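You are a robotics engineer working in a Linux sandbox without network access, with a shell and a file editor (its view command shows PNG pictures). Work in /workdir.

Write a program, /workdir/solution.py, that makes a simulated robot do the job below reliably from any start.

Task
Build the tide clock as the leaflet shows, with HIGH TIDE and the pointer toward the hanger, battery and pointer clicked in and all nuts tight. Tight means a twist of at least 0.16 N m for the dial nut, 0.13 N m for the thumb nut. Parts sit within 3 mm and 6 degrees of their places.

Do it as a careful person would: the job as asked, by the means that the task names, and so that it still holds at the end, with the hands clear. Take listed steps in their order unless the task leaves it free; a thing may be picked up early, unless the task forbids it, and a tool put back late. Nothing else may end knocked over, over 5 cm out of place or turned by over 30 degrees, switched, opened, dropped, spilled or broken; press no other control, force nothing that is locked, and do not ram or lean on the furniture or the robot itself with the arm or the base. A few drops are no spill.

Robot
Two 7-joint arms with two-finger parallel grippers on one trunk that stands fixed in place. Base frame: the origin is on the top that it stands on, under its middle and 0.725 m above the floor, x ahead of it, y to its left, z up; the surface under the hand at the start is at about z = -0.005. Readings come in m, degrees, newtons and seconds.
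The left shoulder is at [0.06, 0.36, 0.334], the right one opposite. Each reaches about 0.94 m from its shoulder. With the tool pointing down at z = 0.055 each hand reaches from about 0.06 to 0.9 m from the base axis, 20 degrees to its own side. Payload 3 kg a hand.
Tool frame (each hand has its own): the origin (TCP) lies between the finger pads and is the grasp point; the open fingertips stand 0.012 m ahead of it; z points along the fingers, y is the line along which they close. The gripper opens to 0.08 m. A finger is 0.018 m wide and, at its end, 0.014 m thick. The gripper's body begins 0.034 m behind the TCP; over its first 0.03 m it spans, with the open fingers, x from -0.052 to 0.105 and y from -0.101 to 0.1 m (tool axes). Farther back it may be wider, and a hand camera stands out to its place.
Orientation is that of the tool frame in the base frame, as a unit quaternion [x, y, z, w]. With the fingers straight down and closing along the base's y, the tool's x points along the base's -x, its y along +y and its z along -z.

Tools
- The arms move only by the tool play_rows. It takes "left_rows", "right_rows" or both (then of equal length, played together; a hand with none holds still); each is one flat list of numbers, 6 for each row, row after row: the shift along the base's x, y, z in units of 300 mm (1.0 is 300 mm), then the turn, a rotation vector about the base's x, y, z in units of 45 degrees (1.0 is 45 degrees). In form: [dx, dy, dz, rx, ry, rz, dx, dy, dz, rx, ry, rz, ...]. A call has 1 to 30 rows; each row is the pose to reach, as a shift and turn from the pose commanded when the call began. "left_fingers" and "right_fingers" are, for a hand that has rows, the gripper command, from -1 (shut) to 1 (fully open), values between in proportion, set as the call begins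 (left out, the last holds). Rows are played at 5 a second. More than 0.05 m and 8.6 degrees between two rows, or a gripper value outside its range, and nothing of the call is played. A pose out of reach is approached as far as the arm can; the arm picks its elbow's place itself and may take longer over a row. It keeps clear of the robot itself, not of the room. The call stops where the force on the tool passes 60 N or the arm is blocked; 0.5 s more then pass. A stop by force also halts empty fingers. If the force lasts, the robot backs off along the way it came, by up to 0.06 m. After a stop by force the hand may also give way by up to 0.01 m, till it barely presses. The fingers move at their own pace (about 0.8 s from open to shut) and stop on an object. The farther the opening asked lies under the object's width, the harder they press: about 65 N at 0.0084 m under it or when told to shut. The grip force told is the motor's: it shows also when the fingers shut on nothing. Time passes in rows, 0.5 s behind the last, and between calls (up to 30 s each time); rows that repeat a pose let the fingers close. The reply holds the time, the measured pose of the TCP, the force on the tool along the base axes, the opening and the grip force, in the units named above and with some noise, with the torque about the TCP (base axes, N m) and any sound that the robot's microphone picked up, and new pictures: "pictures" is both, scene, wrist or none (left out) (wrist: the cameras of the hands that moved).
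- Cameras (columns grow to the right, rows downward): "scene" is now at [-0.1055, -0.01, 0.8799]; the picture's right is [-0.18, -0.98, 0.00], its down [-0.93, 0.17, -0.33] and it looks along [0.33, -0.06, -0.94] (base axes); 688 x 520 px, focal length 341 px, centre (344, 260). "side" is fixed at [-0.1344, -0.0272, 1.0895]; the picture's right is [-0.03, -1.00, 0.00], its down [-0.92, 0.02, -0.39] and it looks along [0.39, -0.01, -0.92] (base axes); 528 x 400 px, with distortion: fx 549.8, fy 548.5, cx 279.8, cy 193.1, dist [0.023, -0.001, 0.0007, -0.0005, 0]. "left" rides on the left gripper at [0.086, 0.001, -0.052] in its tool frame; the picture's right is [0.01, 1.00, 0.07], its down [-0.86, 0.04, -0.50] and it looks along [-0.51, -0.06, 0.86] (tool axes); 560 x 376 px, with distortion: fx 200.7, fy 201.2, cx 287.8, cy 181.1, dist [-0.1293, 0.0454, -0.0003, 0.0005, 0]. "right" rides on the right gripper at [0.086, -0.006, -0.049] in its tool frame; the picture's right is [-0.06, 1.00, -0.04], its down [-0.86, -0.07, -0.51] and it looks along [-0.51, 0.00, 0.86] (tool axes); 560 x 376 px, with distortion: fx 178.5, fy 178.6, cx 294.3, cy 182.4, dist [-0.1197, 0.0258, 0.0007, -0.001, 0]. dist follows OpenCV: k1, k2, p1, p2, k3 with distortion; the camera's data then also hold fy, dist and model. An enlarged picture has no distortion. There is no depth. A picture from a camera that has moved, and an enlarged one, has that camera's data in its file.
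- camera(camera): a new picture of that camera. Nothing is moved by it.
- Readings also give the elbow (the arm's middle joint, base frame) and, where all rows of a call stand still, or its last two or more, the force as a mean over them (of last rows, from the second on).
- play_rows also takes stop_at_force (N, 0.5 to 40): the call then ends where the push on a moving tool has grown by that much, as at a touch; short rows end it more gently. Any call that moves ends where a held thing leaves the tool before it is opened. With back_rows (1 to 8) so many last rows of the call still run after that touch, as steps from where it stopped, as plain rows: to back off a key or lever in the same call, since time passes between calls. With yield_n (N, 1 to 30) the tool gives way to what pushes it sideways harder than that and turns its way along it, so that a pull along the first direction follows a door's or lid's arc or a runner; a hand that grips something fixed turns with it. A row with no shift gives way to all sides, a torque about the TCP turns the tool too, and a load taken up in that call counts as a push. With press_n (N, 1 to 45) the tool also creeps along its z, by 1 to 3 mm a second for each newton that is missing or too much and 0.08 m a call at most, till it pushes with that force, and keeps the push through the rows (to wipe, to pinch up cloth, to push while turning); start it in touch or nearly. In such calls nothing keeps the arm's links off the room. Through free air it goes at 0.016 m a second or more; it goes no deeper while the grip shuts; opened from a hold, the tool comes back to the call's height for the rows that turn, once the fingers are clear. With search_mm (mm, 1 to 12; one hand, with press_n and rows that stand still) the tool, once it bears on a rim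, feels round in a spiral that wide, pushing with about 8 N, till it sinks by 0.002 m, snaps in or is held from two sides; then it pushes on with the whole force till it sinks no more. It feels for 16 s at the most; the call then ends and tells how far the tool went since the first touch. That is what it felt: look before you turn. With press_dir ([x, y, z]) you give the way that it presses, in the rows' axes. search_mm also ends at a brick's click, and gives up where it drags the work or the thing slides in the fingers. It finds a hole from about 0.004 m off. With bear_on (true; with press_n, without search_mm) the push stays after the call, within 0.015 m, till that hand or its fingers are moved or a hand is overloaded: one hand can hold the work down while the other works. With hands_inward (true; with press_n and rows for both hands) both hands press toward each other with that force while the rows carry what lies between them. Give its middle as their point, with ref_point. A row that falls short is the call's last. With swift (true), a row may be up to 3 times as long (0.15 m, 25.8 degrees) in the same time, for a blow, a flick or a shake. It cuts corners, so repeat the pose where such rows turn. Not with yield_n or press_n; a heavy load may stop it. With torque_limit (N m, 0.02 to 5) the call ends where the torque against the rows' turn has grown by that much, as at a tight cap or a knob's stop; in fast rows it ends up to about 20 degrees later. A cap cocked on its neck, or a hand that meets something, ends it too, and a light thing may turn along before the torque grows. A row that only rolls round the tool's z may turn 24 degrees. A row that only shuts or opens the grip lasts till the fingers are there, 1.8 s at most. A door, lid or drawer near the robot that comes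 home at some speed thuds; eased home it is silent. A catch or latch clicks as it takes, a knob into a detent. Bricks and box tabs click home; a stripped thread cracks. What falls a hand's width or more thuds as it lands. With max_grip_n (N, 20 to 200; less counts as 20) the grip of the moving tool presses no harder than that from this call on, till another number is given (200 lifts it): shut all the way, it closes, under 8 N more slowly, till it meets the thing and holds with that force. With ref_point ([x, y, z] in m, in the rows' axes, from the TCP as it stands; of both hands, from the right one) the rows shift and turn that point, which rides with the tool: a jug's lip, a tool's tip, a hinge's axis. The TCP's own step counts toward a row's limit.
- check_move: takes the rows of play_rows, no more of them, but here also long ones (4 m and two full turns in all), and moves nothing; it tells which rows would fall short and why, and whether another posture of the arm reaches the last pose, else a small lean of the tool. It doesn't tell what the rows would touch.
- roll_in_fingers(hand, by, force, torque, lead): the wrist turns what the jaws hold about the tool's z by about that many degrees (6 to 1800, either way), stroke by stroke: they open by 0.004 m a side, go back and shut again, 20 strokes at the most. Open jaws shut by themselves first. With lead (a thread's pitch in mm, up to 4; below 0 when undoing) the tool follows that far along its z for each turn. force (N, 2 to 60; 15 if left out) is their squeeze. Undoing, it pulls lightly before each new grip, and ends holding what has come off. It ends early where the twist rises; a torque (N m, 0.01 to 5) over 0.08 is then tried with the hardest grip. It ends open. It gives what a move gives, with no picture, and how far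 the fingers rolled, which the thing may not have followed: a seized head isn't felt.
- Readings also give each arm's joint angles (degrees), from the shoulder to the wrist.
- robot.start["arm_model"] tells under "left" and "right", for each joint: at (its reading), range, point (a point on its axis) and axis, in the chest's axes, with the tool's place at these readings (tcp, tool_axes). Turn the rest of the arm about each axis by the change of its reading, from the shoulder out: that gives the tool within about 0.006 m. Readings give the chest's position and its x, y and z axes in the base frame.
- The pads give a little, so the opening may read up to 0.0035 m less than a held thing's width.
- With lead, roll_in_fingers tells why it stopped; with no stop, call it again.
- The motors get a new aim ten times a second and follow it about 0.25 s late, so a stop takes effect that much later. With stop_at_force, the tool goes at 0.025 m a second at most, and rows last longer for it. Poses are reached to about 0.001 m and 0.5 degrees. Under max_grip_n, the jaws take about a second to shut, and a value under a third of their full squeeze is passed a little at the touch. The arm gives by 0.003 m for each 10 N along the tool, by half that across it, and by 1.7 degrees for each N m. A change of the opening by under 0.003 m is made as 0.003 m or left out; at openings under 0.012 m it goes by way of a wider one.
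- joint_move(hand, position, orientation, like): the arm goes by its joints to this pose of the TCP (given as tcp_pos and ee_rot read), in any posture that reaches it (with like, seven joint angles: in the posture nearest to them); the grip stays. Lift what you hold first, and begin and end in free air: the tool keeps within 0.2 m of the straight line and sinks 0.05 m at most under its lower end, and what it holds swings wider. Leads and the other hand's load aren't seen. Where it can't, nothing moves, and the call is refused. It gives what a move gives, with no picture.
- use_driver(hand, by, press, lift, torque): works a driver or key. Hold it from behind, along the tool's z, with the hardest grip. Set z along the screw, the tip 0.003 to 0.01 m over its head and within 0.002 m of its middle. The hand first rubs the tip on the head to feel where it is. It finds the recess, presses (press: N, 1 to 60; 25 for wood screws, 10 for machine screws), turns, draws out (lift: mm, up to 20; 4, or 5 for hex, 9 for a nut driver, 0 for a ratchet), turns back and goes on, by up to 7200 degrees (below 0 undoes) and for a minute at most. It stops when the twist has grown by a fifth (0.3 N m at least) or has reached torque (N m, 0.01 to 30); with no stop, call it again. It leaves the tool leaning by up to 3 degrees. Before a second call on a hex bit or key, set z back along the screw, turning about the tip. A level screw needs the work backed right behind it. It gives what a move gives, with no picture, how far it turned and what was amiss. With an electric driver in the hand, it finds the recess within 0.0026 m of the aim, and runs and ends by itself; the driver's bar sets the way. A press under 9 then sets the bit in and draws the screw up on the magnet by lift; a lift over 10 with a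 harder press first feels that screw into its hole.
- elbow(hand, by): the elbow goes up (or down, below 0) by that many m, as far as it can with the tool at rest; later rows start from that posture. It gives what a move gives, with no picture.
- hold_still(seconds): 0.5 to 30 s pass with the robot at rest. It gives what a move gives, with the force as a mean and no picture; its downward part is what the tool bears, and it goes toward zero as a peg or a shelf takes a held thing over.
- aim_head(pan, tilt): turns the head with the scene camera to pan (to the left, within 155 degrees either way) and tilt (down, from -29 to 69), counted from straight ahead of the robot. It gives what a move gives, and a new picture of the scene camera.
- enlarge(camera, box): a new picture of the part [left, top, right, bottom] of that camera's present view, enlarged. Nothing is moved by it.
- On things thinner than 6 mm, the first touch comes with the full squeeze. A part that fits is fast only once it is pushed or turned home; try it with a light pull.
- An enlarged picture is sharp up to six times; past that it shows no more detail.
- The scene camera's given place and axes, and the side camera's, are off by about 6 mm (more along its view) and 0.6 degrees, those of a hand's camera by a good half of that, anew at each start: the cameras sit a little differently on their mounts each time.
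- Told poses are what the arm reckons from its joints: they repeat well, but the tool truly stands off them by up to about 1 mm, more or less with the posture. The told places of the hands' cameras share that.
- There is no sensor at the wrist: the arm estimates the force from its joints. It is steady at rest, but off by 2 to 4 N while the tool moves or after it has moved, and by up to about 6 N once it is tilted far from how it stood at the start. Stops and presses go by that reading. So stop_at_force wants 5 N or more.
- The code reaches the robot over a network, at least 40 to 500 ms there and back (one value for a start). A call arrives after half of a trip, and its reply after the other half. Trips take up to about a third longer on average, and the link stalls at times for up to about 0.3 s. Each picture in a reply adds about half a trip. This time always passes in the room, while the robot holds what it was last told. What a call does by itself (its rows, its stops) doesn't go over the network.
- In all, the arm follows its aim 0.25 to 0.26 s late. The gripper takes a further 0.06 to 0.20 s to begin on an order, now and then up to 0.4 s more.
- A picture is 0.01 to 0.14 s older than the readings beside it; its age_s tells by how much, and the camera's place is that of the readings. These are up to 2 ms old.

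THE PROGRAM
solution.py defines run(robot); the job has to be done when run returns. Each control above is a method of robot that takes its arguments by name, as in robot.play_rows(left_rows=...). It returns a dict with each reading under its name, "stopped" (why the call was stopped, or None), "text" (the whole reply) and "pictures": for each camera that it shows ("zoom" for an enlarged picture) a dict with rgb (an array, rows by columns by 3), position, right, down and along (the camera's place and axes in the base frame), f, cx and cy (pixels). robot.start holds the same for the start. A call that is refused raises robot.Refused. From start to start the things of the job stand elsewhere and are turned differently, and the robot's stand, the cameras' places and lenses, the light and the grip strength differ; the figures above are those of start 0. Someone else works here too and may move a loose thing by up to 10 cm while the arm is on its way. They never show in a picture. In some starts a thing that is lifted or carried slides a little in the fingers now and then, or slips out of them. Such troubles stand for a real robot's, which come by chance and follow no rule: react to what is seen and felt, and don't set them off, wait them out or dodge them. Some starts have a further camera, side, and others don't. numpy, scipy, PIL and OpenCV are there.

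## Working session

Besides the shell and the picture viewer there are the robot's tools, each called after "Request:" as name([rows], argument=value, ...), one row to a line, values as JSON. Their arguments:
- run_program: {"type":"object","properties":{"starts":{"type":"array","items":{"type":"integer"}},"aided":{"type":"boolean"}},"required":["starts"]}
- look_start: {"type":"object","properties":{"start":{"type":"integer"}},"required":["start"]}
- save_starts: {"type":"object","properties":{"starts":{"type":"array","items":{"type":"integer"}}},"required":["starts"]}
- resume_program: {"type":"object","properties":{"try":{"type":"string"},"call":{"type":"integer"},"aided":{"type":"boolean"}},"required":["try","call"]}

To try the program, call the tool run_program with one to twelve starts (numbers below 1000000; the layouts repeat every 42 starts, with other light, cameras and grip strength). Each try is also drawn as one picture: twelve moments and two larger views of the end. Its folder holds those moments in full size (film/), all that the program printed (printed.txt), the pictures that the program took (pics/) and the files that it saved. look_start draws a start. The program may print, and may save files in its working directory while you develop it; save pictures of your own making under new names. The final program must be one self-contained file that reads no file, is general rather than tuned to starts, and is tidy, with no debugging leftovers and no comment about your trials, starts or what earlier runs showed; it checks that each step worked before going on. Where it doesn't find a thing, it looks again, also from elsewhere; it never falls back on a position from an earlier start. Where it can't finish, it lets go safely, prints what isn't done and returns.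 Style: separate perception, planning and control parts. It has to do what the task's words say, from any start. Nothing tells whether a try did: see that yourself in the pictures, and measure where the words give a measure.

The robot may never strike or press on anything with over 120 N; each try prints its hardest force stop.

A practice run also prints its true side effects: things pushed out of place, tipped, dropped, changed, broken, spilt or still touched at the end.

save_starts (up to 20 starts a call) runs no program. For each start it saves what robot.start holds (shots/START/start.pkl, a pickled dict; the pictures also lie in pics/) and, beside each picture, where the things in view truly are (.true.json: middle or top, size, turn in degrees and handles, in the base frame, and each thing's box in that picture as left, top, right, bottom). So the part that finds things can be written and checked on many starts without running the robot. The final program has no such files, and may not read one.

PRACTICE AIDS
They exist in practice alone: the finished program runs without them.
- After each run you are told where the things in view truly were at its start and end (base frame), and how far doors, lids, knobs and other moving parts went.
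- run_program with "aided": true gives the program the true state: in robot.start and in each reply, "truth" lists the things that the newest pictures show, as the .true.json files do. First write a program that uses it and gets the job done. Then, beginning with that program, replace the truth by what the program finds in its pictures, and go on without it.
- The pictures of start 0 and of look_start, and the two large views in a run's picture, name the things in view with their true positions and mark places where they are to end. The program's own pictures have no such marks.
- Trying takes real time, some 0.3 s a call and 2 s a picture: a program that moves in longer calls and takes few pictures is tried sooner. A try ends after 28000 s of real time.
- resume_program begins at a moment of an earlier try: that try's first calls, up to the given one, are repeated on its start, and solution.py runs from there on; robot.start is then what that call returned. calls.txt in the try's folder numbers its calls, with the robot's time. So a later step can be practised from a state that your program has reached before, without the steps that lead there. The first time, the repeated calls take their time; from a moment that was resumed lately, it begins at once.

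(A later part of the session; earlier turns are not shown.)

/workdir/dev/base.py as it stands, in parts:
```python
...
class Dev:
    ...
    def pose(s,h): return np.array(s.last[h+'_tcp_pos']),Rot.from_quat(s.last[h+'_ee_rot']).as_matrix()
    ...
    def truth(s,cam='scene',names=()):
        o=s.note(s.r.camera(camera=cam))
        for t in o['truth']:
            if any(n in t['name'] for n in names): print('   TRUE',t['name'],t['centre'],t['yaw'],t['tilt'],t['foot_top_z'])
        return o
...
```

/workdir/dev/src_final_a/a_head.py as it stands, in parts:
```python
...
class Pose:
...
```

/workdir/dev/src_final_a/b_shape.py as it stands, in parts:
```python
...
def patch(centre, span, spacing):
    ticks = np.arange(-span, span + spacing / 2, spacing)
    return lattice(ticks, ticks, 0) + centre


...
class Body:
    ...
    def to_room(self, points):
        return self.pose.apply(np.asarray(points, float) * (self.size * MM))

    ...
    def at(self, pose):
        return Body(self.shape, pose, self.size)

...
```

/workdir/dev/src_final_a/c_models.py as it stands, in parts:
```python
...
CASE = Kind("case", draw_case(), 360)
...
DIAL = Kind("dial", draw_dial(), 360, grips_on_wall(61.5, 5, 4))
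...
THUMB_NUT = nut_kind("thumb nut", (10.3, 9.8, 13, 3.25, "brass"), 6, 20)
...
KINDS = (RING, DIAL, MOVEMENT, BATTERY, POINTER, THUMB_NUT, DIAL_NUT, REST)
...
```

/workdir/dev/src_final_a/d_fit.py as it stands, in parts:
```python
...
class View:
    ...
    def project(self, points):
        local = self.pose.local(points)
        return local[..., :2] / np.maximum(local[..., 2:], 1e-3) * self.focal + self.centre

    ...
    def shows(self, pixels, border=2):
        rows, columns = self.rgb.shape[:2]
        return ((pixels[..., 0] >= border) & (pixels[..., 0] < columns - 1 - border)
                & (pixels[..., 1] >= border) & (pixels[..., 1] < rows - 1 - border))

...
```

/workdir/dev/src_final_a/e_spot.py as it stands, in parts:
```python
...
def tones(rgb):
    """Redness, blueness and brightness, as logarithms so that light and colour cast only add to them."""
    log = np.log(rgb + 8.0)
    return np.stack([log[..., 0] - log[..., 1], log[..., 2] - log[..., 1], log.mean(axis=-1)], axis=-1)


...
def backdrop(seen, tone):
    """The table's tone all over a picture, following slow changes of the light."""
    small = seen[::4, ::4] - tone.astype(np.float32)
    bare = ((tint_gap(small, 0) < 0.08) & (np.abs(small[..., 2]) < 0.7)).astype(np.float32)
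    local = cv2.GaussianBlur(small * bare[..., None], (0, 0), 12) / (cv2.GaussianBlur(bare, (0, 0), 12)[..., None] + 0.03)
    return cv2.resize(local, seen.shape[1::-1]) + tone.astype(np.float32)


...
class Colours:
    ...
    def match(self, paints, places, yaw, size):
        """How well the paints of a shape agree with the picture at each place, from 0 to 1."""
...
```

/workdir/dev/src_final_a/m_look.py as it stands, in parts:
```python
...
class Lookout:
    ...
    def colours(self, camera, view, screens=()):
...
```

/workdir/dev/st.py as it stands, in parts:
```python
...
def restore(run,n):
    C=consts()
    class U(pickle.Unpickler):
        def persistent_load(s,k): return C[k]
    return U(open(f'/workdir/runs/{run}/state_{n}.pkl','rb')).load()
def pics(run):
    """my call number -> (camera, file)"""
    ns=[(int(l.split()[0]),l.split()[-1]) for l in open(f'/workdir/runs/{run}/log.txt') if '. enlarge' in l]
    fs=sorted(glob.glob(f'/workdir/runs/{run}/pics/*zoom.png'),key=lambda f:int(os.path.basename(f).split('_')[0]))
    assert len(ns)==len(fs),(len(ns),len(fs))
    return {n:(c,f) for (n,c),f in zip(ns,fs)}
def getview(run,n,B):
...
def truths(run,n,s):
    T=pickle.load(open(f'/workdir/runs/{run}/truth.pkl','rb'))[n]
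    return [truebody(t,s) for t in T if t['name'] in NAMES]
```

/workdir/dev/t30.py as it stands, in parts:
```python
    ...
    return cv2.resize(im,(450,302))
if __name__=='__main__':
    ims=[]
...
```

```bash
cd /workdir; sed -n 55,90p src/c_models.py; cat > dev/t55.py <<'E'
from st import *
run='058_start160'
print(sorted(int(f.split('_')[-1][:-4]) for f in glob.glob(f'/workdir/runs/{run}/state_*.pkl')))
P=pics(run)
print([(n,c) for n,(c,f) in P.items() if n<320])
E
cd dev; python t55.py; grep -n "seen dial \[" ../runs/058_start160/log.txt | head; grep -v seen ../runs/058_start160/log.txt | awk '$1>=862 && $1<=990' | cut -c1-170 | grep -v "play_rows\|check_move" | head -60
```

```text
    for z in (0.5, 25 + 11 * up, 50):
        shape.circle(7, z, 28)
    return (shape.paint("blue", around(3.5, 25, 6)).paint("table", around(34, 25))
            .paint("blue", lattice((-3, 3), (-3, 3), 25 + up * vec(-21, -7, 6))))


def draw_dial():
    shape = Shape().tube(60, 63, 0, 12).tube(4.2, 63, 0, 3)
    shape.circle(63, 12, 72).circle(60, 12, 72).circle(63, 0, 36).circle(4.2, 3, 16)
    for a in SIDES:
        shape.line((a * 7, 0, 3), (a * 46, 0, 3), 14, telling=True)
    half = lattice((-36, -24, 24, 36), (3, 16, 21), 3)
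    return (shape.paint("pale", around(30, 6), around(55, 9)).paint("table", around(74, 6, 16))
            .paint("cream", half).paint("sky", half * (1, -1, 1)))


def draw_nut(radius, face, height, hole, colour):
    shape = Shape().tube(hole, radius - 0.5, 0, height - 0.5).rod((0, 0, 1), (0, 0, height - 1.5), radius, 8)
    shape.circle(face, height, 36).circle(hole, height, 24).circle(radius, 0.3, 24)
    return shape.paint(colour, around((hole + face) / 2, height)).paint("table", around(radius + 7, height / 2, 16))


def draw_tipped_nut(radius, face, height, hole, colour):
    """A nut that lies on its side, along x."""
    half, z = height / 2, 0.93 * radius
    shape = Shape().barrel(radius, 0.2 - half, half - 0.2, z).rod((1 - half, 0, z), (half - 1, 0, z), radius, 8)
    for a in SIDES:
        shape.hoop(face, (a * half, 0, z), 36).hoop(hole, (a * half, 0, z), 16)
    return shape.paint(colour, around(half - 1, z + 2)).paint("table", around(radius + 7, z, 16))


def draw_blade(lie):
    """The edges of the pointer, with its drawing placed at a pose."""
    outline = [(-3, -18, 3, -18, 4)]
    for a in SIDES:
        outline += [(a * 3, 8, a * 3, 35.7, 10), (a * 3, 35.7, 0, 52, 6), (a * 2.7, -7, a * 4, -18, 4)]
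[17, 107, 179, 319, 458, 597, 736, 875, 1012, 1176, 1246, 1291, 1480]
[(10, 'scene'), (11, 'scene'), (12, 'scene'), (13, 'scene'), (14, 'scene'), (15, 'scene'), (16, 'scene'), (17, 'scene'), (21, 'left'), (24, 'left'), (27, 'left'), (30, 'left'), (38, 'left'), (45, 'left'), (46, 'left'), (50, 'left'), (57, 'left'), (75, 'left'), (79, 'left'), (85, 'left'), (93, 'left'), (94, 'left'), (96, 'left'), (105, 'left'), (106, 'left'), (107, 'left'), (118, 'right'), (121, 'right'), (124, 'right'), (127, 'right'), (134, 'right'), (139, 'right'), (145, 'right'), (153, 'right'), (154, 'right'), (156, 'right'), (177, 'right'), (178, 'right'), (179, 'right'), (183, 'right'), (186, 'right'), (190, 'right'), (200, 'left'), (203, 'left'), (211, 'right'), (214, 'right'), (217, 'right'), (220, 'right'), (224, 'right'), (227, 'right'), (230, 'right'), (234, 'right'), (237, 'right'), (240, 'right'), (243, 'right'), (247, 'right'), (250, 'right'), (253, 'right'), (264, 'left'), (276, 'left'), (279, 'left'), (282, 'left'), (285, 'left'), (289, 'left'), (295, 'left'), (299, 'left'), (302, 'left'), (306, 'left'), (314, 'scene'), (315, 'scene'), (316, 'scene'), (317, 'scene'), (318, 'scene'), (319, 'scene')]
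2283:971 1060   seen dial [265.2 210.1 -3.1] yaw-70.6 sc0.65 ERR[0.2 -0.9 -0.1] y-0.6
862  945   . enlarge left
862  945 >> free_hands  real991
863  947   . play_ l 1 [488.9 521.8 173.3] F [-0.5 -1.1 -0.1] Tz 0.09 w18.5 q [-10, 0, -10, 145, 0, 35, -20] 
864  948   . play_ l 1 [488.9 521.8 173.3] F [-0.5 -1.2 -0.1] Tz 0.09 w18.5 q [-10, 0, -10, 145, 0, 35, -20] 
864  948 >> survey  real992
865  948   . check left ok
866  948   . play_ l 1 [483.4 502.6 208.6] F [0.5 -1.1 0.8] Tz 0.2 w18.5 q [-9, -6, -9, 146, -2, 40, -17] 
867  950   . joint l 0 [476.4 483.5 244.4] F [-0.1 -1.7 1.2] Tz 0.04 w18.5 q [-19, -12, 2, 146, 1, 46, -17] 
868  951   . joint l 0 [442.9 415.8 386.8] F [0.5 -1.6 1.0] Tz -0.01 w18.5 q [-8, -30, 0, 141, 0, 70, -8] 
869  952   . joint l 0 [400.2 359.9 530.0] F [0.2 -1.6 0.5] Tz 0.19 w18.5 q [0, -38, 0, 125, 0, 93, 0] 
870  952   . enlarge scene
871  952   . enlarge scene
872  952   . enlarge scene
873  952   . enlarge scene
874  952   . enlarge scene
875  952   . enlarge scene
875  952 >> fit_part dial  real1010
875  952 >> search_table dial  real1010
876  952   . check right ok
877  965   . play_ r 12 [244.5 -514.2 120.5] F [1.7 -1.3 0.0] Tz 0.03 w0.0 q [-21, -17, -20, 171, -13, 45, 1] 
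878  965   . enlarge right
879  965   . check right ok
880  967   . play_ r 5 [384.9 -583.9 120.1] F [-0.3 0.2 -0.5] Tz 0.02 w0.0 q [-15, 8, -19, 143, 1, 50, -5] 
881  967   . enlarge right
882  967   . check right ok
883  972   . play_ r 16 [216.7 -24.4 119.9] F [1.3 -1.0 0.3] Tz 0.05 w0.0 q [32, 0, 28, 154, 28, 38, 38] 
884  973   . play_ r 2 [179.8 -11.0 120.2] F [2.1 -1.7 -0.1] Tz 0.01 w0.0 q [35, 0, 32, 155, 31, 38, 40] 
885  973   . enlarge right
886  973   . check right ok
887  974   . play_ r 3 [264.1 -60.3 208.3] F [1.0 -0.3 -0.5] Tz -0.05 w0.0 q [28, -16, 23, 153, 23, 54, 34] 
888  976   . joint r 0 [330.8 -127.7 295.4] F [0.8 0.3 -1.6] Tz -0.05 w0.0 q [13, -28, 23, 149, 18, 69, 24] 
889  977   . joint r 0 [387.0 -239.4 413.0] F [1.4 -0.8 -1.9] Tz 0.0 w0.0 q [19, -35, 0, 139, 2, 81, 18] 
890  978   . joint r 0 [400.2 -360.8 529.8] F [0.1 0.1 0.3] Tz -0.04 w0.0 q [0, -38, 0, 125, 0, 93, 0] 
891  978   . check left ok
892  981   . play_ l 8 [294.0 459.8 244.0] F [-0.9 -2.9 2.0] Tz 0.05 w18.5 q [-12, -32, -13, 160, -4, 74, 0] 
893  982   . elbow l 0 [293.7 459.4 244.4] F [-0.5 -3.0 1.5] Tz -0.01 w18.5 q [-12, -32, -13, 161, -4, 74, 0] left hand out of reach, approached as far as the arm can: ro
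894  983   . play_ l 5 [233.9 479.9 101.5] F [-1.0 -2.1 1.9] Tz -0.06 w18.5 q [-16, -6, -18, 166, -4, 55, 0] 
895  983   . enlarge left
896  983   . check left ok
897  986   . play_ l 5 [359.3 541.0 100.8] F [-1.9 -2.3 1.0] Tz 0.24 w18.5 q [-14, 13, -16, 140, 3, 62, -4] 
898  986   . enlarge left
899  986   . check left ok
900  987   . play_ l 3 [378.6 497.2 208.7] F [-0.9 -1.2 0.5] Tz 0.08 w18.5 q [-11, -8, -14, 145, 1, 69, -2] 
901  989   . joint l 0 [383.9 483.0 244.2] F [0.3 -1.5 0.2] Tz -0.02 w18.5 q [-32, -14, 10, 145, 5, 72, -6] 
902  990   . joint l 0 [397.3 421.6 387.2] F [-0.2 -1.9 0.3] Tz 0.04 w18.5 q [-13, -32, 1, 140, 4, 83, -4] 
903  991   . joint l 0 [399.5 359.6 530.3] F [0.3 -1.1 0.6] Tz 0.11 w18.5 q [0, -38, 0, 125, 0, 93, 0] 
904  991   . check right ok
905  996   . play_ r 17 [38.9 -609.0 120.0] F [1.0 -0.6 0.3] Tz 0.05 w0.0 q [-52, -19, -48, 169, -23, 47, 12] 
906  996   . enlarge right
907  996   . check right ok
908  998   . play_ r 6 [209.8 -609.8 119.8] F [-0.4 -1.7 -1.4] Tz -0.13 w0.0 q [-28, -10, -37, 164, 4, 42, 23] 
909  998   . enlarge right
910  998   . check right ok
911 1000   . play_ r 6 [379.7 -609.0 119.6] F [0.1 -1.9 0.0] Tz 0.03 w0.0 q [-15, 7, -27, 145, 26, 45, 27] 
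912 1000   . enlarge right
913 1000   . check right ok
914 1003   . play_ r 6 [549.1 -610.5 120.5] F [1.0 -0.8 -1.2] Tz 0.11 w0.0 q [-10, 25, -22, 118, 33, 54, 36] 
915 1003   . enlarge right
916 1003   . check right ok
917 1007   . play_ r 14 [292.0 -410.0 105.2] F [1.1 -1.7 -0.4] Tz -0.07 w0.0 q [-1, -4, -17, 163, 8, 54, 10] 
```

View /workdir/runs/058_start160/film.png

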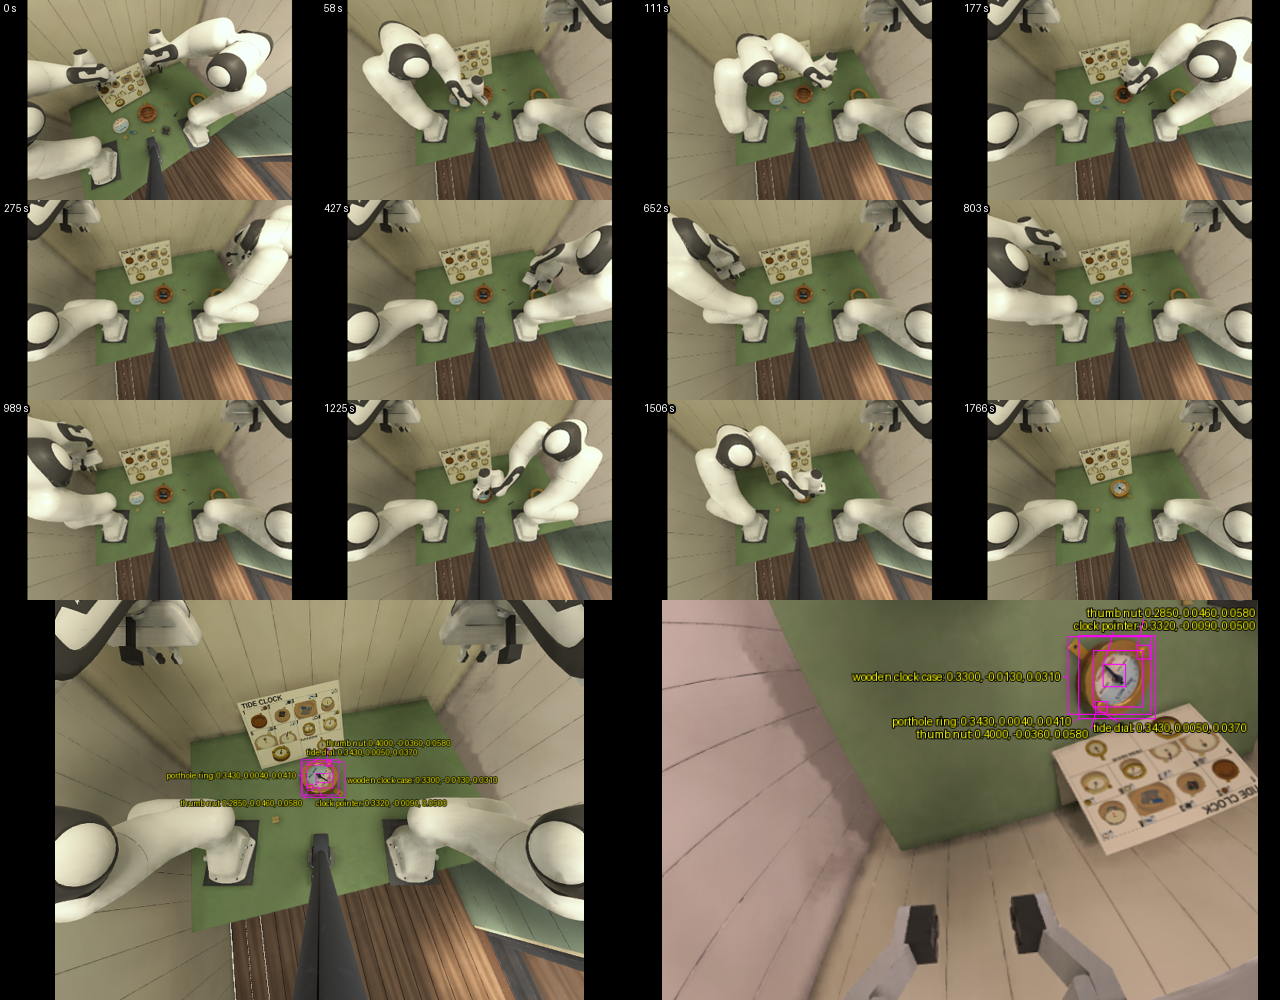

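```bash
cd /workdir; cat dev/lib.py; cat > dev/t55.py <<'E'
from st import *
run='058_start160'
B=restore(run,319)[0]; room=B.room
P=pics(run)
for n in (14,15,16,17,316,317,318,319,276,279,282,285,289,971):
    if n not in P: continue
    v=getview(run,n,B); cam=B.lookout.head if P[n][0]=='scene' else B.arms[P[n][0]].camera
    try: T=[t for t in truths(run,n,room.size) if t is not None]
    except KeyError: continue
    T=[t[1] if isinstance(t,tuple) else t for t in T]
    T=[t for t in T if t.shape is DIAL.shape]
    if not T: continue
    b=T[0]
    if not v.shows(v.project(b.pose.p[None]))[0]: continue
    col=B.lookout.colours(cam,v,[])
    seen=tones(v.smooth); rel=seen-backdrop(seen,cam.tone)
    out=[]
    for name,pts in b.shape.paints:
        px=np.clip(v.project(b.to_room(pts)).round().astype(int),0,np.array(rel.shape[1::-1])-1)
        out.append((name,np.median(rel[px[:,1],px[:,0]],axis=0).round(2).tolist(),round(float(col.match([(name,pts)],b.pose.p[None],b.pose.yaw,b.size)[0]),2)))
    print(n,P[n][0],cam.tone.round(2),[(a,[round(x,2) for x in t],m) for a,t,m in out])
E
cd dev; python t55.py; ls ../shots | wc -l; ls ../runs | wc -l
```

```text
import glob,json,sys,os
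_src=''.join(open(f).read() for f in sorted(glob.glob('/workdir/src/*.py')))
open('/tmp/_all.py','w').write(_src)
exec(compile(_src,'/tmp/_all.py','exec'))
from PIL import Image
np.set_printoptions(precision=4,suppress=True,linewidth=160)
def loadpic(f):
    p=json.load(open(f.replace('.png','.json'))); p['rgb']=np.array(Image.open(f).convert('RGB')); return p
def LV(run,n,err=np.zeros(8)):
    return View(loadpic(glob.glob(f'/workdir/runs/{run:03d}_*/pics/{n:03d}_zoom.png')[0]),err)
def overlay(body,view,screens=(),k=2,reach=0.3,crop=True):
    im=cv2.resize(view.rgb,None,fx=k,fy=k,interpolation=cv2.INTER_CUBIC)
    P=[]
    for b in (body if isinstance(body,list) else [body]):
        t=Trace(b,view,screens)
        if not len(t.index): continue
        o,w=t.nearest_edges(reach*MM)
        for p,q in zip(t.pixels,w):
            c=((p+0.5)*k-0.5); P.append(c)
            cv2.circle(im,(int(c[0]*16),int(c[1]*16)),20,(0,255,0) if q>0.4 else (255,0,255),-1,cv2.LINE_AA,4)
    if crop and P:
        P=np.array(P);a=np.maximum(P.min(0)-30,0).astype(int);b=(P.max(0)+30).astype(int)
        im=im[a[1]:b[1],a[0]:b[0]]
    return im
def sheet(ims,out='/tmp/m1.png',cols=3,cell=(560,420),labels=None):
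    rows=(len(ims)+cols-1)//cols
    M=np.zeros((rows*cell[1],cols*cell[0],3),np.uint8)
    for i,im in enumerate(ims):
        f=min(cell[0]/im.shape[1],cell[1]/im.shape[0]); im=cv2.resize(im,(int(im.shape[1]*f),int(im.shape[0]*f)),interpolation=cv2.INTER_AREA if f<1 else cv2.INTER_CUBIC)
        if labels: cv2.putText(im,str(labels[i]),(3,14),0,0.5,(255,255,0),1,cv2.LINE_AA)
        y,x=(i//cols)*cell[1],(i%cols)*cell[0]; M[y:y+im.shape[0],x:x+im.shape[1]]=im
    Image.fromarray(M).save(out)
def refine_shape(make,params,sets,fixed=(),reach=(0.8,0.5,0.4,0.3,0.3),free=freedom(0.01,0.003,0,5),prior=1.0):
    """sets: list of [body, views, screens]; solves the drawing's dimensions together with the poses"""
    from scipy.optimize import least_squares
    names=[k for k in params if k not in fixed]; params=dict(params); p0=dict(params)
    act=np.flatnonzero(free)
    for r in reach:
        sh=make(**params); obs=[]
        for i,S in enumerate(sets):
            S[0]=Body(sh,S[0].pose,S[0].size)
            for v in S[1]:
                t=Trace(S[0],v,S[2] if len(S)>2 else ())
                if not len(t.index): continue
                o,w=t.nearest_edges(r*MM); obs.append((i,t,o,w))
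        def unpack(x):
            P=dict(params); P.update({k:params[k]+x[j] for j,k in enumerate(names)})
            sh=make(**P); B=[]
            for i,S in enumerate(sets):
                st=np.zeros(7); st[act]=x[len(names)+i*len(act):][:len(act)]*free[act]*0.1
                B.append(Body(sh,S[0].pose,S[0].size).nudged(st))
            return P,B
        def res(x):
            P,B=unpack(x); out=[np.array([(P[k]-p0[k])/prior for k in names]),x[len(names):]*0.1]
            for i,t,o,w in obs:
                b=B[i]; px=t.view.project(b.to_room(b.shape.outline(b.to_drawing(t.view.pose.p))[t.index]))
                out.append((((px-t.pixels)*t.across).sum(1)-o)*np.sqrt(w))
            return np.concatenate(out)
        sol=least_squares(res,np.zeros(len(names)+len(sets)*len(act)),loss='soft_l1',f_scale=0.5,max_nfev=8,diff_step=None)
        params,B=unpack(sol.x)
        for S,b in zip(sets,B): S[0]=b
    print({k:round(float(v),2) for k,v in params.items()},'trust %.2f'%np.concatenate([o[3] for o in obs]).mean(),'rms %.2f'%np.sqrt(np.mean(sol.fun**2)))
    return params
import pickle
NAMES={'wooden clock case':(CASE,-21),'clock movement':(MOVEMENT,4),'tide dial':(DIAL,0),'porthole ring':(RING,0),'clock battery':(BATTERY,0),'dial nut':(DIAL_NUT,0),'clock pointer':(POINTER,-17),'thumb nut':(THUMB_NUT,0)}
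SC=np.load('/workdir/dev/scales.npy')
def truebody(t,s):
    k,o=NAMES[t['name']]; p=vec(*t['centre'])+heading(t['yaw']+90)*o*s*MM
    p[2]=t['centre'][2]-0.007*s if k is BATTERY else t['foot_top_z'][0]
    return k,Body(k.shape,Pose.upright(p,t['yaw']),s)
def zooms(d): return [View(loadpic(f),np.zeros(8)) for f in sorted(glob.glob(d+'/pics/*zoom.png'))]
15 scene [-0.17 -0.44  4.81] [('pale', [0.12, 0.3, 0.54], 1.0), ('table', [0.01, 0.0, -0.05], 1.0), ('cream', [0.16, 0.27, 0.65], 0.2), ('sky', [0.04, 0.37, 0.55], 1.0)]
17 scene [-0.17 -0.45  4.71] [('pale', [0.11, 0.3, 0.56], 1.0), ('table', [0.01, 0.01, -0.03], 1.0), ('cream', [0.16, 0.27, 0.66], 0.18), ('sky', [0.04, 0.36, 0.57], 1.0)]
317 scene [-0.17 -0.44  4.81] [('pale', [0.12, 0.3, 0.54], 1.0), ('table', [0.01, 0.0, -0.06], 1.0), ('cream', [0.17, 0.27, 0.64], 0.2), ('sky', [0.04, 0.37, 0.54], 1.0)]
319 scene [-0.17 -0.45  4.71] [('pale', [0.11, 0.31, 0.55], 1.0), ('table', [0.01, 0.0, -0.04], 1.0), ('cream', [0.16, 0.27, 0.66], 0.17), ('sky', [0.04, 0.37, 0.57], 1.0)]
276 left [-0.13 -0.47  4.58] [('pale', [0.15, 0.3, 0.3], 0.66), ('table', [0.01, -0.0, -0.08], 1.0), ('cream', [0.18, 0.26, 0.68], 0.38), ('sky', [0.03, 0.36, 0.52], 1.0)]
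279 left [-0.12 -0.47  4.65] [('pale', [0.13, 0.29, 0.61], 0.88), ('table', [0.02, 0.04, 0.04], 0.47), ('cream', [0.14, 0.26, 0.74], 0.15), ('sky', [0.03, 0.35, 0.61], 0.93)]
282 left [-0.13 -0.48  4.51] [('pale', [0.07, 0.34, 0.57], 0.23), ('table', [0.02, 0.02, 0.02], 0.22), ('cream', [0.13, 0.33, 0.72], 0.0), ('sky', [0.03, 0.36, 0.59], 0.6)]
971 left [-0.13 -0.46  4.65] [('pale', [0.14, 0.3, 0.38], 0.74), ('table', [-0.0, -0.01, -0.08], 1.0), ('cream', [0.18, 0.26, 0.67], 0.42), ('sky', [0.03, 0.36, 0.51], 1.0)]
47
219
```

```bash
cd /workdir; cat > dev/t56.py <<'E'
from st import *
from multiprocessing import Pool
runs=sorted(os.path.basename(os.path.dirname(f)) for f in glob.glob('/workdir/runs/*/truth.pkl'))
runs=[r for r in runs if int(r[:3])>=40]
last={}
for r in runs: last[r.split('_')[1]]=r
runs=sorted(last.values())
def one(run):
    try:
        n0=min(int(f.split('_')[-1][:-4]) for f in glob.glob(f'/workdir/runs/{run}/state_*.pkl'))
        B=restore(run,n0)[0]; room=B.room; P=pics(run)
    except Exception as e: return run,repr(e)[:60]
    best={}
    ns=[n for n in P if P[n][0]=='scene' and n<=n0][-4:]
    for n in ns:
        v=getview(run,n,B); cam=B.lookout.head
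        col=B.lookout.colours(cam,v,[])
        seen=tones(v.smooth); rel=seen-backdrop(seen,cam.tone)
        for i,(k,b) in enumerate(truths(run,n,room.size)):
            if not v.shows(v.project(b.edges)).all(): continue
            pl=patch(b.pose.p,0.02,0.0015)
            sc=col.match(b.shape.paints,pl,b.pose.yaw,b.size); p=pl[sc>0.98*sc.max()].mean(0)
            b=b.at(Pose(p,b.pose.R)); out=[]
            for name,pts in b.shape.paints:
                px=np.clip(v.project(b.to_room(pts)).round().astype(int),0,np.array(rel.shape[1::-1])-1)
                out.append((name,np.median(rel[px[:,1],px[:,0]],axis=0),float(col.match([(name,pts)],b.pose.p[None],b.pose.yaw,b.size)[0])))
            key=(k.name,round(b.pose.p[1],1) if k is THUMB_NUT else 0)
            if key not in best or best[key][0]<sc.max(): best[key]=(float(sc.max()),out,cam.tone.copy())
    return run,best
if __name__=='__main__':
    with Pool(os.cpu_count()) as p: R=p.map(one,runs)
    pickle.dump(R,open('/tmp/col.pkl','wb'))
    print(len(R),'runs; failed',sum(isinstance(b,str) for _,b in R),set(b for _,b in R if isinstance(b,str)))
    R=[(r,b) for r,b in R if not isinstance(b,str)]
    for k in (CASE,*KINDS):
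        rows=[(r,v) for r,b in R for key,v in b.items() if key[0]==k.name]
        if not rows: continue
        rows.sort(key=lambda x:x[1][0])
        print(k.name,len(rows),'worst',[(r,round(v[0],2)) for r,v in rows[:5]])
        for j,(name,_) in enumerate(k.shape.paints):
            A=np.array([v[1][j][1] for _,v in rows]); m=np.array([v[1][j][2] for _,v in rows])
            q=lambda x:np.percentile(x,(0,5,50,95,100)).round(2)
            print('   %-9s'%name,'red',q(A[:,0]),'blue',q(A[:,1]),'light',q(A[:,2]),'m',q(m)[:3], 'r-b '+str(q(A[:,0]-A[:,1])) if name in('cream','sky') else '')
E
cd dev; nproc; time python t56.py
```

```text
2/workdir/dev/t56.py:22: RuntimeWarning: Mean of empty slice.
  sc=col.match(b.shape.paints,pl,b.pose.yaw,b.size); p=pl[sc>0.98*sc.max()].mean(0)
numpy/_core/_methods.py:136: RuntimeWarning: invalid value encountered in divide
  ret = um.true_divide(
/workdir/dev/t56.py:25: RuntimeWarning: invalid value encountered in cast
  px=np.clip(v.project(b.to_room(pts)).round().astype(int),0,np.array(rel.shape[1::-1])-1)
/tmp/_all.py:1010: RuntimeWarning: invalid value encountered in cast
  pixels = np.clip(pixels + 0.5, 0, (columns - 1, rows - 1)).astype(int)
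/workdir/dev/t56.py:22: RuntimeWarning: Mean of empty slice.
  sc=col.match(b.shape.paints,pl,b.pose.yaw,b.size); p=pl[sc>0.98*sc.max()].mean(0)
numpy/_core/_methods.py:136: RuntimeWarning: invalid value encountered in divide
  ret = um.true_divide(
/workdir/dev/t56.py:25: RuntimeWarning: invalid value encountered in cast
  px=np.clip(v.project(b.to_room(pts)).round().astype(int),0,np.array(rel.shape[1::-1])-1)
/tmp/_all.py:1010: RuntimeWarning: invalid value encountered in cast
  pixels = np.clip(pixels + 0.5, 0, (columns - 1, rows - 1)).astype(int)
multiprocessing.pool.RemoteTraceback: 
"""
Traceback (most recent call last):
  File "/workdir/dev/t56.py", line 26, in one
    out.append((name,np.median(rel[px[:,1],px[:,0]],axis=0),float(col.match([(name,pts)],b.pose.p[None],b.pose.yaw,b.size)[0])))
                                                                  ~~~~~~~~~^^^^^^^^^^^^^^^^^^^^^^^^^^^^^^^^^^^^^^^^^^^^^^^
  File "/tmp/_all.py", line 1012, in match
    share, clear = self.maps[colour.removeprefix("not ")].ravel()[index], self.hidden.ravel()[index] == 0
                   ~~~~~~~~~~~~~~~~~~~~~~~~~~~~~~~~~~~~~~~~~~~~~~^^^^^^^
IndexError: index -9223372036854775808 is out of bounds for axis 0 with size 357760
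"""

The above exception was the direct cause of the following exception:

Traceback (most recent call last):
  File "/workdir/dev/t56.py", line 31, in <module>
    with Pool(os.cpu_count()) as p: R=p.map(one,runs)
                                      ~~~~~^^^^^^^^^^
IndexError: index -9223372036854775808 is out of bounds for axis 0 with size 357760

real	0m14.921s
user	0m25.689s
sys	0m1.202s
```

```bash
cd /workdir/dev; sed -i 's/sc=col.match(b.shape.paints,pl,b.pose.yaw,b.size); p=pl/sc=col.match(b.shape.paints,pl,b.pose.yaw,b.size)\n            if sc.max()<=0 or col.hidden[tuple(v.project(b.edges).astype(int).T[::-1])].mean()>0.1: continue\n            p=pl/' t56.py; time python t56.py
```

```text
81 runs; failed 5 {"ValueError('min() iterable argument is empty')"}
case 69 worst [('056_start130', 0.97), ('048_start73', 0.97), ('058_start163', 0.98), ('055_start127', 0.99), ('050_start74', 0.99)]
   warm      red [0.48 0.52 0.6  0.72 0.83] blue [-0.62 -0.34 -0.09  0.1   0.15] light [-0.34 -0.24 -0.09  0.1   0.15] m [0.84 1.   1.  ] 
   table     red [-0.    0.    0.01  0.01  0.01] blue [-0.   -0.    0.    0.01  0.01] light [-0.09 -0.07 -0.04 -0.02 -0.02] m [0.93 0.94 1.  ] 
   not table red [0.45 0.51 0.59 0.71 0.83] blue [-0.56 -0.31 -0.06  0.12  0.2 ] light [-0.59 -0.52 -0.38 -0.19 -0.06] m [1. 1. 1.] 
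   polished  red [0.28 0.32 0.38 0.48 0.58] blue [-1.35 -0.95 -0.55 -0.32 -0.25] light [-0.27 -0.19 -0.04  0.22  0.3 ] m [1. 1. 1.] 
   not table red [0.28 0.32 0.38 0.48 0.58] blue [-1.35 -0.95 -0.55 -0.32 -0.25] light [-0.27 -0.19 -0.04  0.22  0.3 ] m [1. 1. 1.] 
ring 73 worst [('051_start105', 0.73), ('048_start73', 0.75), ('044_start61', 0.93), ('054_start124', 0.93), ('049_start80', 0.93)]
   brass     red [0.26 0.3  0.38 0.47 0.54] blue [-1.69 -0.93 -0.59 -0.34 -0.31] light [-0.37 -0.17  0.04  0.26  0.35] m [0.59 1.   1.  ] 
   table     red [-0.01 -0.    0.    0.01  0.01] blue [-0.01 -0.    0.    0.01  0.01] light [-0.13 -0.11 -0.05 -0.03 -0.  ] m [0.63 0.94 1.  ] 
   table     red [-0.01 -0.01  0.    0.01  0.02] blue [-0.01  0.    0.01  0.02  0.03] light [-0.25 -0.22 -0.14 -0.08 -0.  ] m [0.63 0.95 1.  ] 
   not brass red [0.02 0.35 0.47 0.69 0.82] blue [-1.14 -0.98 -0.62 -0.38 -0.  ] light [-1.76 -1.63 -1.3  -1.   -0.07] m [0.75 0.91 1.  ] 
dial 76 worst [('058_start154', 0.73), ('058_start160', 0.77), ('044_start65', 0.8), ('055_start127', 0.83), ('047_start44', 0.86)]
   pale      red [0.05 0.08 0.17 0.22 0.27] blue [0.07 0.09 0.18 0.27 0.29] light [0.42 0.46 0.61 0.82 0.87] m [0.79 0.9  1.  ] 
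   table     red [-0.   -0.    0.    0.01  0.01] blue [-0.02 -0.    0.    0.01  0.02] light [-0.09 -0.07 -0.04 -0.01  0.04] m [0.64 0.98 1.  ] 
   cream     red [0.07 0.12 0.18 0.25 0.28] blue [0.04 0.07 0.14 0.25 0.28] light [0.53 0.56 0.73 0.92 1.  ] m [0.34 0.55 1.  ] r-b [-0.08 -0.06  0.04  0.11  0.16]
   sky       red [-0.02 -0.01  0.04  0.1   0.14] blue [0.16 0.18 0.24 0.35 0.38] light [0.42 0.48 0.62 0.81 0.87] m [0.83 0.96 1.  ] r-b [-0.33 -0.29 -0.2  -0.13 -0.11]
movement 67 worst [('056_start132', 0.27), ('051_start105', 0.37), ('050_start77', 0.76), ('056_start131', 0.78), ('044_start65', 0.79)]
   dark      red [0.1  0.11 0.17 0.23 0.26] blue [0.1  0.14 0.2  0.3  0.34] light [-0.84 -0.77 -0.59 -0.32  0.83] m [0.02 0.87 0.98] 
   table     red [-0.01 -0.   -0.    0.01  0.16] blue [-0.01 -0.    0.    0.01  0.18] light [-0.05 -0.03 -0.    0.03  0.68] m [0.45 0.97 1.  ] 
   dark      red [0.1  0.11 0.17 0.22 0.26] blue [0.1  0.14 0.21 0.29 0.35] light [-0.87 -0.77 -0.57 -0.31  0.71] m [0.14 0.8  1.  ] 
   not dark  red [-0.   -0.    0.01  0.01  0.17] blue [-0.01  0.    0.01  0.03  0.19] light [-0.25 -0.21 -0.14 -0.11  0.73] m [0.94 0.97 1.  ] 
   brass     red [0.12 0.22 0.32 0.4  0.42] blue [-0.82 -0.51 -0.3  -0.16  0.2 ] light [-0.41 -0.28 -0.1   0.17  0.88] m [0.02 0.65 0.97] 
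   bright    red [0.07 0.09 0.15 0.2  0.23] blue [0.09 0.11 0.19 0.3  0.31] light [0.13 0.2  0.4  0.61 0.94] m [0.22 0.35 0.68] 
battery 75 worst [('055_start127', 0.9), ('049_start58', 0.94), ('048_start73', 0.96), ('047_start66', 0.97), ('049_start78', 0.98)]
   blue      red [-0.56 -0.48 -0.37 -0.2  -0.15] blue [0.37 0.4  0.53 0.67 0.83] light [-0.32 -0.19 -0.01  0.17  0.26] m [0.87 0.98 1.  ] 
   table     red [-0.01 -0.01 -0.    0.01  0.02] blue [-0.01 -0.01  0.    0.01  0.02] light [-0.08 -0.06  0.    0.04  0.07] m [0.59 0.92 1.  ] 
   blue      red [-0.56 -0.52 -0.38 -0.27 -0.21] blue [0.36 0.42 0.52 0.66 0.8 ] light [-0.4  -0.27 -0.11  0.09  0.12] m [0.75 1.   1.  ] 
   not blue  red [0.04 0.05 0.08 0.14 0.17] blue [0.04 0.05 0.08 0.16 0.29] light [-0.11 -0.06  0.09  0.22  0.25] m [1. 1. 1.] 
   not table red [0.08 0.11 0.15 0.21 0.26] blue [0.11 0.13 0.18 0.3  0.36] light [-0.01  0.16  0.38  0.57  0.71] m [1. 1. 1.] 
pointer 76 worst [('048_start73', 0.9), ('049_start78', 0.92), ('054_start113', 0.93), ('053_start120', 0.93), ('056_start131', 0.93)]
   dark      red [-0.06 -0.02  0.03  0.09  0.11] blue [0.29 0.34 0.42 0.52 0.55] light [-0.92 -0.81 -0.6  -0.41 -0.31] m [1. 1. 1.] 
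   not dark  red [-0.01 -0.    0.    0.13  0.36] blue [-0.26 -0.    0.01  0.03  0.07] light [-0.19 -0.17 -0.07 -0.01  0.16] m [0.61 0.75 0.83] 
   dark      red [-0.1  -0.06  0.01  0.09  0.13] blue [0.13 0.33 0.43 0.52 0.55] light [-0.89 -0.85 -0.65 -0.43 -0.25] m [0.8  0.98 1.  ] 
   not dark  red [-0.01 -0.01  0.    0.14  0.28] blue [-0.08 -0.01  0.    0.02  0.02] light [-0.15 -0.09 -0.01  0.02  0.04] m [0.91 0.97 1.  ] 
thumb nut 140 worst [('056_start136', 0.79), ('050_start94', 0.83), ('055_start127', 0.94), ('049_start79', 0.96), ('049_start80', 0.97)]
   brass     red [0.25 0.28 0.37 0.47 0.51] blue [-1.07 -0.89 -0.53 -0.34 -0.21] light [-0.4  -0.24 -0.03  0.15  0.32] m [0.9  0.96 1.  ] 
   table     red [-0.01 -0.    0.    0.01  0.05] blue [-0.02 -0.    0.01  0.02  0.03] light [-0.25 -0.15 -0.08 -0.04 -0.02] m [0.68 0.99 1.  ] 
dial nut 67 worst [('053_start121', 0.66), ('058_start163', 0.66), ('049_start79', 0.67), ('043_start57', 0.68), ('055_start127', 0.99)]
   steel     red [0.1  0.11 0.16 0.21 0.24] blue [0.1  0.12 0.17 0.29 0.32] light [0.15 0.24 0.42 0.68 0.76] m [0.93 1.   1.  ] 
   table     red [-0.   -0.    0.    0.11  0.19] blue [-0.01 -0.    0.    0.15  0.24] light [-0.28 -0.13 -0.05  0.34  0.7 ] m [0.41 0.61 1.  ] 
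real	0m17.857s
user	0m32.661s
sys	0m1.193s
```

```bash
cd /workdir; grep -n "paints\|cream\|sky\|\.maps\|paint_height\|\.paint(" src/*.py | grep -v "^src/e_spot" | cut -c1-190; sed -n 1,92p src/f_perch.py
```

```text
src/b_shape.py:32:        self.paints = []
src/b_shape.py:76:        """Notes where a colour shows. The first two paints of a shape must hold however it is turned."""
src/b_shape.py:77:        self.paints.append((colour, np.vstack(points)))
src/b_shape.py:100:    def paint_height(self):
src/b_shape.py:101:        return self.paints[0][1][:, 2].mean()
src/c_models.py:18:    return (shape.paint(rim[0], around(60, rim[1]), around(76, rim[1])).paint("table", around(100, 15, 16))
src/c_models.py:19:            .paint("not table", around(35, 33)).paint("polished", lattice((-8, 8), (98, 107, 117), 6.7))
src/c_models.py:20:            .paint("not table", lattice((-8, 8), (98, 107, 117), 6.7)))
src/c_models.py:37:    return (shape.paint("dark", around(21, 10)).paint("table", around(50, 5, 16))
src/c_models.py:38:            .paint("dark", lattice((-23, 23), (-29, 21), 10))
src/c_models.py:39:            .paint("not dark", lattice((-35, 35), (-8, 12), 5), lattice((-16, 16), (-40, 31), 5))
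src/c_models.py:40:            .paint("brass", around(3, 31, 8)).paint("bright", lattice((-27, 27), (-24, -21, -18), 19.5)))
src/c_models.py:47:    return (shape.paint("blue", around(3.5, 7, 6)).paint("table", around(34, 7))
src/c_models.py:48:            .paint("blue", lattice((-21, -14, -7, 6), (-4, 4), 7)).paint("not blue", lattice((-32, 19), (-3, 3), 7))
src/c_models.py:49:            .paint("not table", lattice((17, 20), (-3, 0, 3), 7)))
src/c_models.py:57:    return (shape.paint("blue", around(3.5, 25, 6)).paint("table", around(34, 25))
src/c_models.py:58:            .paint("blue", lattice((-3, 3), (-3, 3), 25 + up * vec(-21, -7, 6))))
src/c_models.py:67:    return (shape.paint("pale", around(30, 6), around(55, 9)).paint("table", around(74, 6, 16))
src/c_models.py:68:            .paint("cream", half).paint("sky", half * (1, -1, 1)))
src/c_models.py:74:    return shape.paint(colour, around((hole + face) / 2, height)).paint("table", around(radius + 7, height / 2, 16))
src/c_models.py:83:    return shape.paint(colour, around(half - 1, z + 2)).paint("table", around(radius + 7, z, 16))
src/c_models.py:94:    return (shape.paint("dark", around(3.5, 5, 6)).paint("not dark", around(14, 5, 16))
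src/c_models.py:95:            .paint("dark", lie.apply(lattice(0, (-14, 14, 22, 30, 38), 1)))
src/c_models.py:96:            .paint("not dark", lattice((-7, 7), (20, 30, 40), 1) + lie.p * (1, 0, 0.4), lie.apply(lattice(0, (-26, -34), 1))))
src/c_models.py:129:    return (shape.paint("brass", around(59, 18), around(76, 18)).paint("table", around(92, 10, 16))
src/c_models.py:130:            .paint("table", around(44, 15)).paint("not brass", lattice((-STUD_X, STUD_X), (-1, 1), 19)))
src/c_models.py:141:    return (shape.paint("wood", around(9, 8)).paint("table", around(25, 4, 16))
src/c_models.py:142:            .paint("wood", lattice((-11, 0, 11), (-9.5, 9.5), 9)).paint("table", lattice((-10, 0, 10), (-19, 19), 4)))
src/c_models.py:154:    return (shape.paint("not table", lattice(xs, -88, 12), lattice((-195, 195), -70, 38))
src/c_models.py:155:            .paint("table", lattice(xs, -110, 0)).paint("table", lattice((-226, 226), (-85, -70), 20)))
src/f_perch.py:53:    paints = [paint for paint in body.shape.paints if "table" not in paint[0]]
src/f_perch.py:56:        tilted = [(colour, points @ turned.pose.R.T) for colour, points in paints]
src/f_perch.py:66:    likeness = np.max([colours.match(kind.shape.paints[:1], places - UP * sunk * kind.shape.radius * MM, 0, size)
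src/f_perch.py:89:    likeness = colours.match(found.body.shape.paints[:1], found.body.pose.p[None], 0, likely.size)[0]
# ======================================================================================
# Perception: finding a part that has fallen onto other things
# ======================================================================================

ANY_LEAN = np.vstack([np.zeros(3), *(around(8 * k, 0, 6 * k) for k in range(1, 5))])
LEANS = {DIAL: ANY_LEAN, RING: ANY_LEAN, MOVEMENT: ANY_LEAN,
         BATTERY: lattice(0, range(-32, 33, 8), 0), POINTER: lattice(range(-16, 25, 8), 0, 0)}
HOPS = np.diag([3 * MM, 3 * MM, 4 * MM, 4, 4, 0, 0])[:5]


class Ground:
    """A map of how high the table and the things on it stand."""

    def __init__(self, level, bodies):
        heights = np.full((1000, 1000), level, np.float32)
        chunks = [body.to_room(chunk) for body in bodies for chunk in body.shape.chunks]
        for corners in sorted(chunks, key=lambda corners: corners[:, 2].max()):
            cv2.fillConvexPoly(heights, cv2.convexHull(self.cells(corners)), corners[:, 2].max())
        self.heights = cv2.dilate(heights, np.ones((2, 2), np.uint8))

    @staticmethod
    def cells(points):
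        return np.clip((points[..., :2] + 1) * 500, 0, 999).astype(np.int32)

    def bear(self, sole, places):
        """Some places, each at the height where the points of a sole round it first touch."""
        cells = self.cells(places[:, None] + sole)
        return np.c_[places[:, :2], (self.heights[cells[..., 1], cells[..., 0]] - sole[:, 2]).max(axis=1)]


def sole_of(shape, size):
    """Points all over the underside of a shape, in metres."""
    points = lattice(np.arange(-80, 81, 4), np.arange(-80, 81, 4), (1, 12))
    return (points[shape.distance(points, 1) < 0] - UP) * size * MM


def perches(lie, places, ground, size):
    """The orientations in which a thing may come to rest at some places, each with the points where it then stands.

    A wide, round part may also have slid down the side of what would bear it.
    """
    sole, wide = sole_of(lie.shape, size), lie in (DIAL, RING)
    sinkings = lattice(0, 0, (0, 7, 14, 21) if wide else 0) * MM
    for yaw in [0] if wide else np.arange(0, max(lie.symmetry, 1), 10):
        turns = [turn((0, 0, yaw)) @ turn(lean) for lean in LEANS.get(lie, ANY_LEAN[:1])]
        points = np.array([ground.bear(sole @ R.T, places) for R in turns])
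        stable = points[..., 2] < points[..., 2].min(axis=0) + (10 if wide else 1.5) * MM
        yield from ((R, (at[low] - sinkings[:, None]).reshape(-1, 3)) for R, at, low in zip(turns, points, stable) if low.any())


def spun(body, colours):
    """A body turned about its own axis to where its colours and its edges agree best with a picture."""
    paints = [paint for paint in body.shape.paints if "table" not in paint[0]]

    def agreement(turned):
        tilted = [(colour, points @ turned.pose.R.T) for colour, points in paints]
        return colours.match(tilted, body.pose.p[None], 0, body.size)[0] * support(turned, colours.view)[0]

    return max((body.swung(angle, axis=body.pose.R[:, 2]) for angle in range(0, 360, 2)), key=agreement)


def rough_perches(kind, colours, views, ground, size, place, span):
    """The likeliest bodies of a thing that lies anyhow within a span of a place."""
    blur = np.clip(kind.shape.radius / 20, 1.5, 3) * MM
    places = ground.bear(sole_of(kind.shape, size), patch(place, span, 1.3 * blur))
    likeness = np.max([colours.match(kind.shape.paints[:1], places - UP * sunk * kind.shape.radius * MM, 0, size)
                       for sunk in (0, 0.2, 0.4)], axis=0)
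    places, trials = places[likeness > max(0.5, np.sort(likeness)[-2000:][0] - 1e-3)], []
    for lie in (kind, *kind.tipped) if len(places) else ():
        for R, points in perches(lie, places, ground, size):
            body = Body(lie.shape, Pose(points[len(points) // 2], R), size)
            evidence = sum(support(body, view, points - body.pose.p, blur) for view in views)
            trials.append((evidence.max(), body.at(Pose(points[evidence.argmax()], R))))
    return [body for _, body in sorted(trials, key=lambda trial: -trial[0])[:20]]


def spot_perched(kind, colours, from_aside, ground, likely, place, span):
    """The best sighting, in two views, of a thing that lies as a likely body or else anyhow within a span of a place."""
    views, free = [colours.view, from_aside], freedom(z=5 * MM, tilt=1.5 if kind in NUTS else 5, yaw=5)

    def best_of(bodies):
        return max((fit(body, views, free, reach=reach) for body in bodies for reach in (SIGHT_REACH, (4, *SIGHT_REACH))),
                   key=Fit.share)

    found = best_of([likely, *rough_perches(kind, colours, views, ground, likely.size, place, span)])
    for _ in range(2):
        body = spun(found.body, colours) if kind.symmetry else found.body
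        found = best_of([body, *(body.nudged(side * hop) for hop in HOPS for side in SIDES)])
    likeness = colours.match(found.body.shape.paints[:1], found.body.pose.p[None], 0, likely.size)[0]
    return Thing(kind, found.body, found.score() * min(1.0, 0.5 + likeness), perched=True)
```

```bash
cd /workdir; grep -n "def draw_clock" -A28 src/*.py | cut -d- -f3- | cut -c1-150; grep -n "def build_in" -B2 -A22 src/g_room.py
```

```text
196-        return Body(shape, self.clock.body.pose, self.size)
197-
198:    def build_in(self, seat, body):
199-        """Notes that a part sits in the clock as this body, or with None that it does not."""
200-        self.fitted.pop(seat, None)
201-        if body:
202-            yaw = wrap(body.pose.yaw - self.clock.body.pose.yaw, seat.kind.symmetry) if seat.kind.symmetry else 0.0
203-            place = self.clock.body.to_drawing(body.pose.p)
204-            place[:2] = seat.place[:2] + np.clip(place - seat.place, -PLAY, PLAY)[:2]
205-            self.fitted[seat] = (place, yaw)
206-        self.clock.body = self.clock_without()
207-        self.clock.kind = replace(CASE, shape=self.clock.body.shape)
208-
209-    def clearance(self, hand, poses, bulk, handled=None):
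210-        """The least gap between the arm and the room at any of some tool poses; the fingers may touch one thing."""
211-        tips = np.vstack([pose.apply(bulk.points) for pose in poses])
212-        palm = np.vstack([pose.apply(PALM_SKIN) for pose in poses])
213-        whole = np.vstack([tips, palm])
214-        centres, radii = map(np.concatenate, zip(*(Posture(hand, pose).links() for pose in poses)))
215-        if palm[:, 2].min() < self.level + 2.5 * MM:
216-            return 0.0
217-        gaps = [POST.distance(whole).min() / 2 + 0.0035, (POST.distance(centres, 0.15) - radii).min() / 2 + 0.015]
218-        for side, body in COLUMNS.items():
219-            gaps.append(body.distance(whole).min() / 2)
220-            if side != hand:
```

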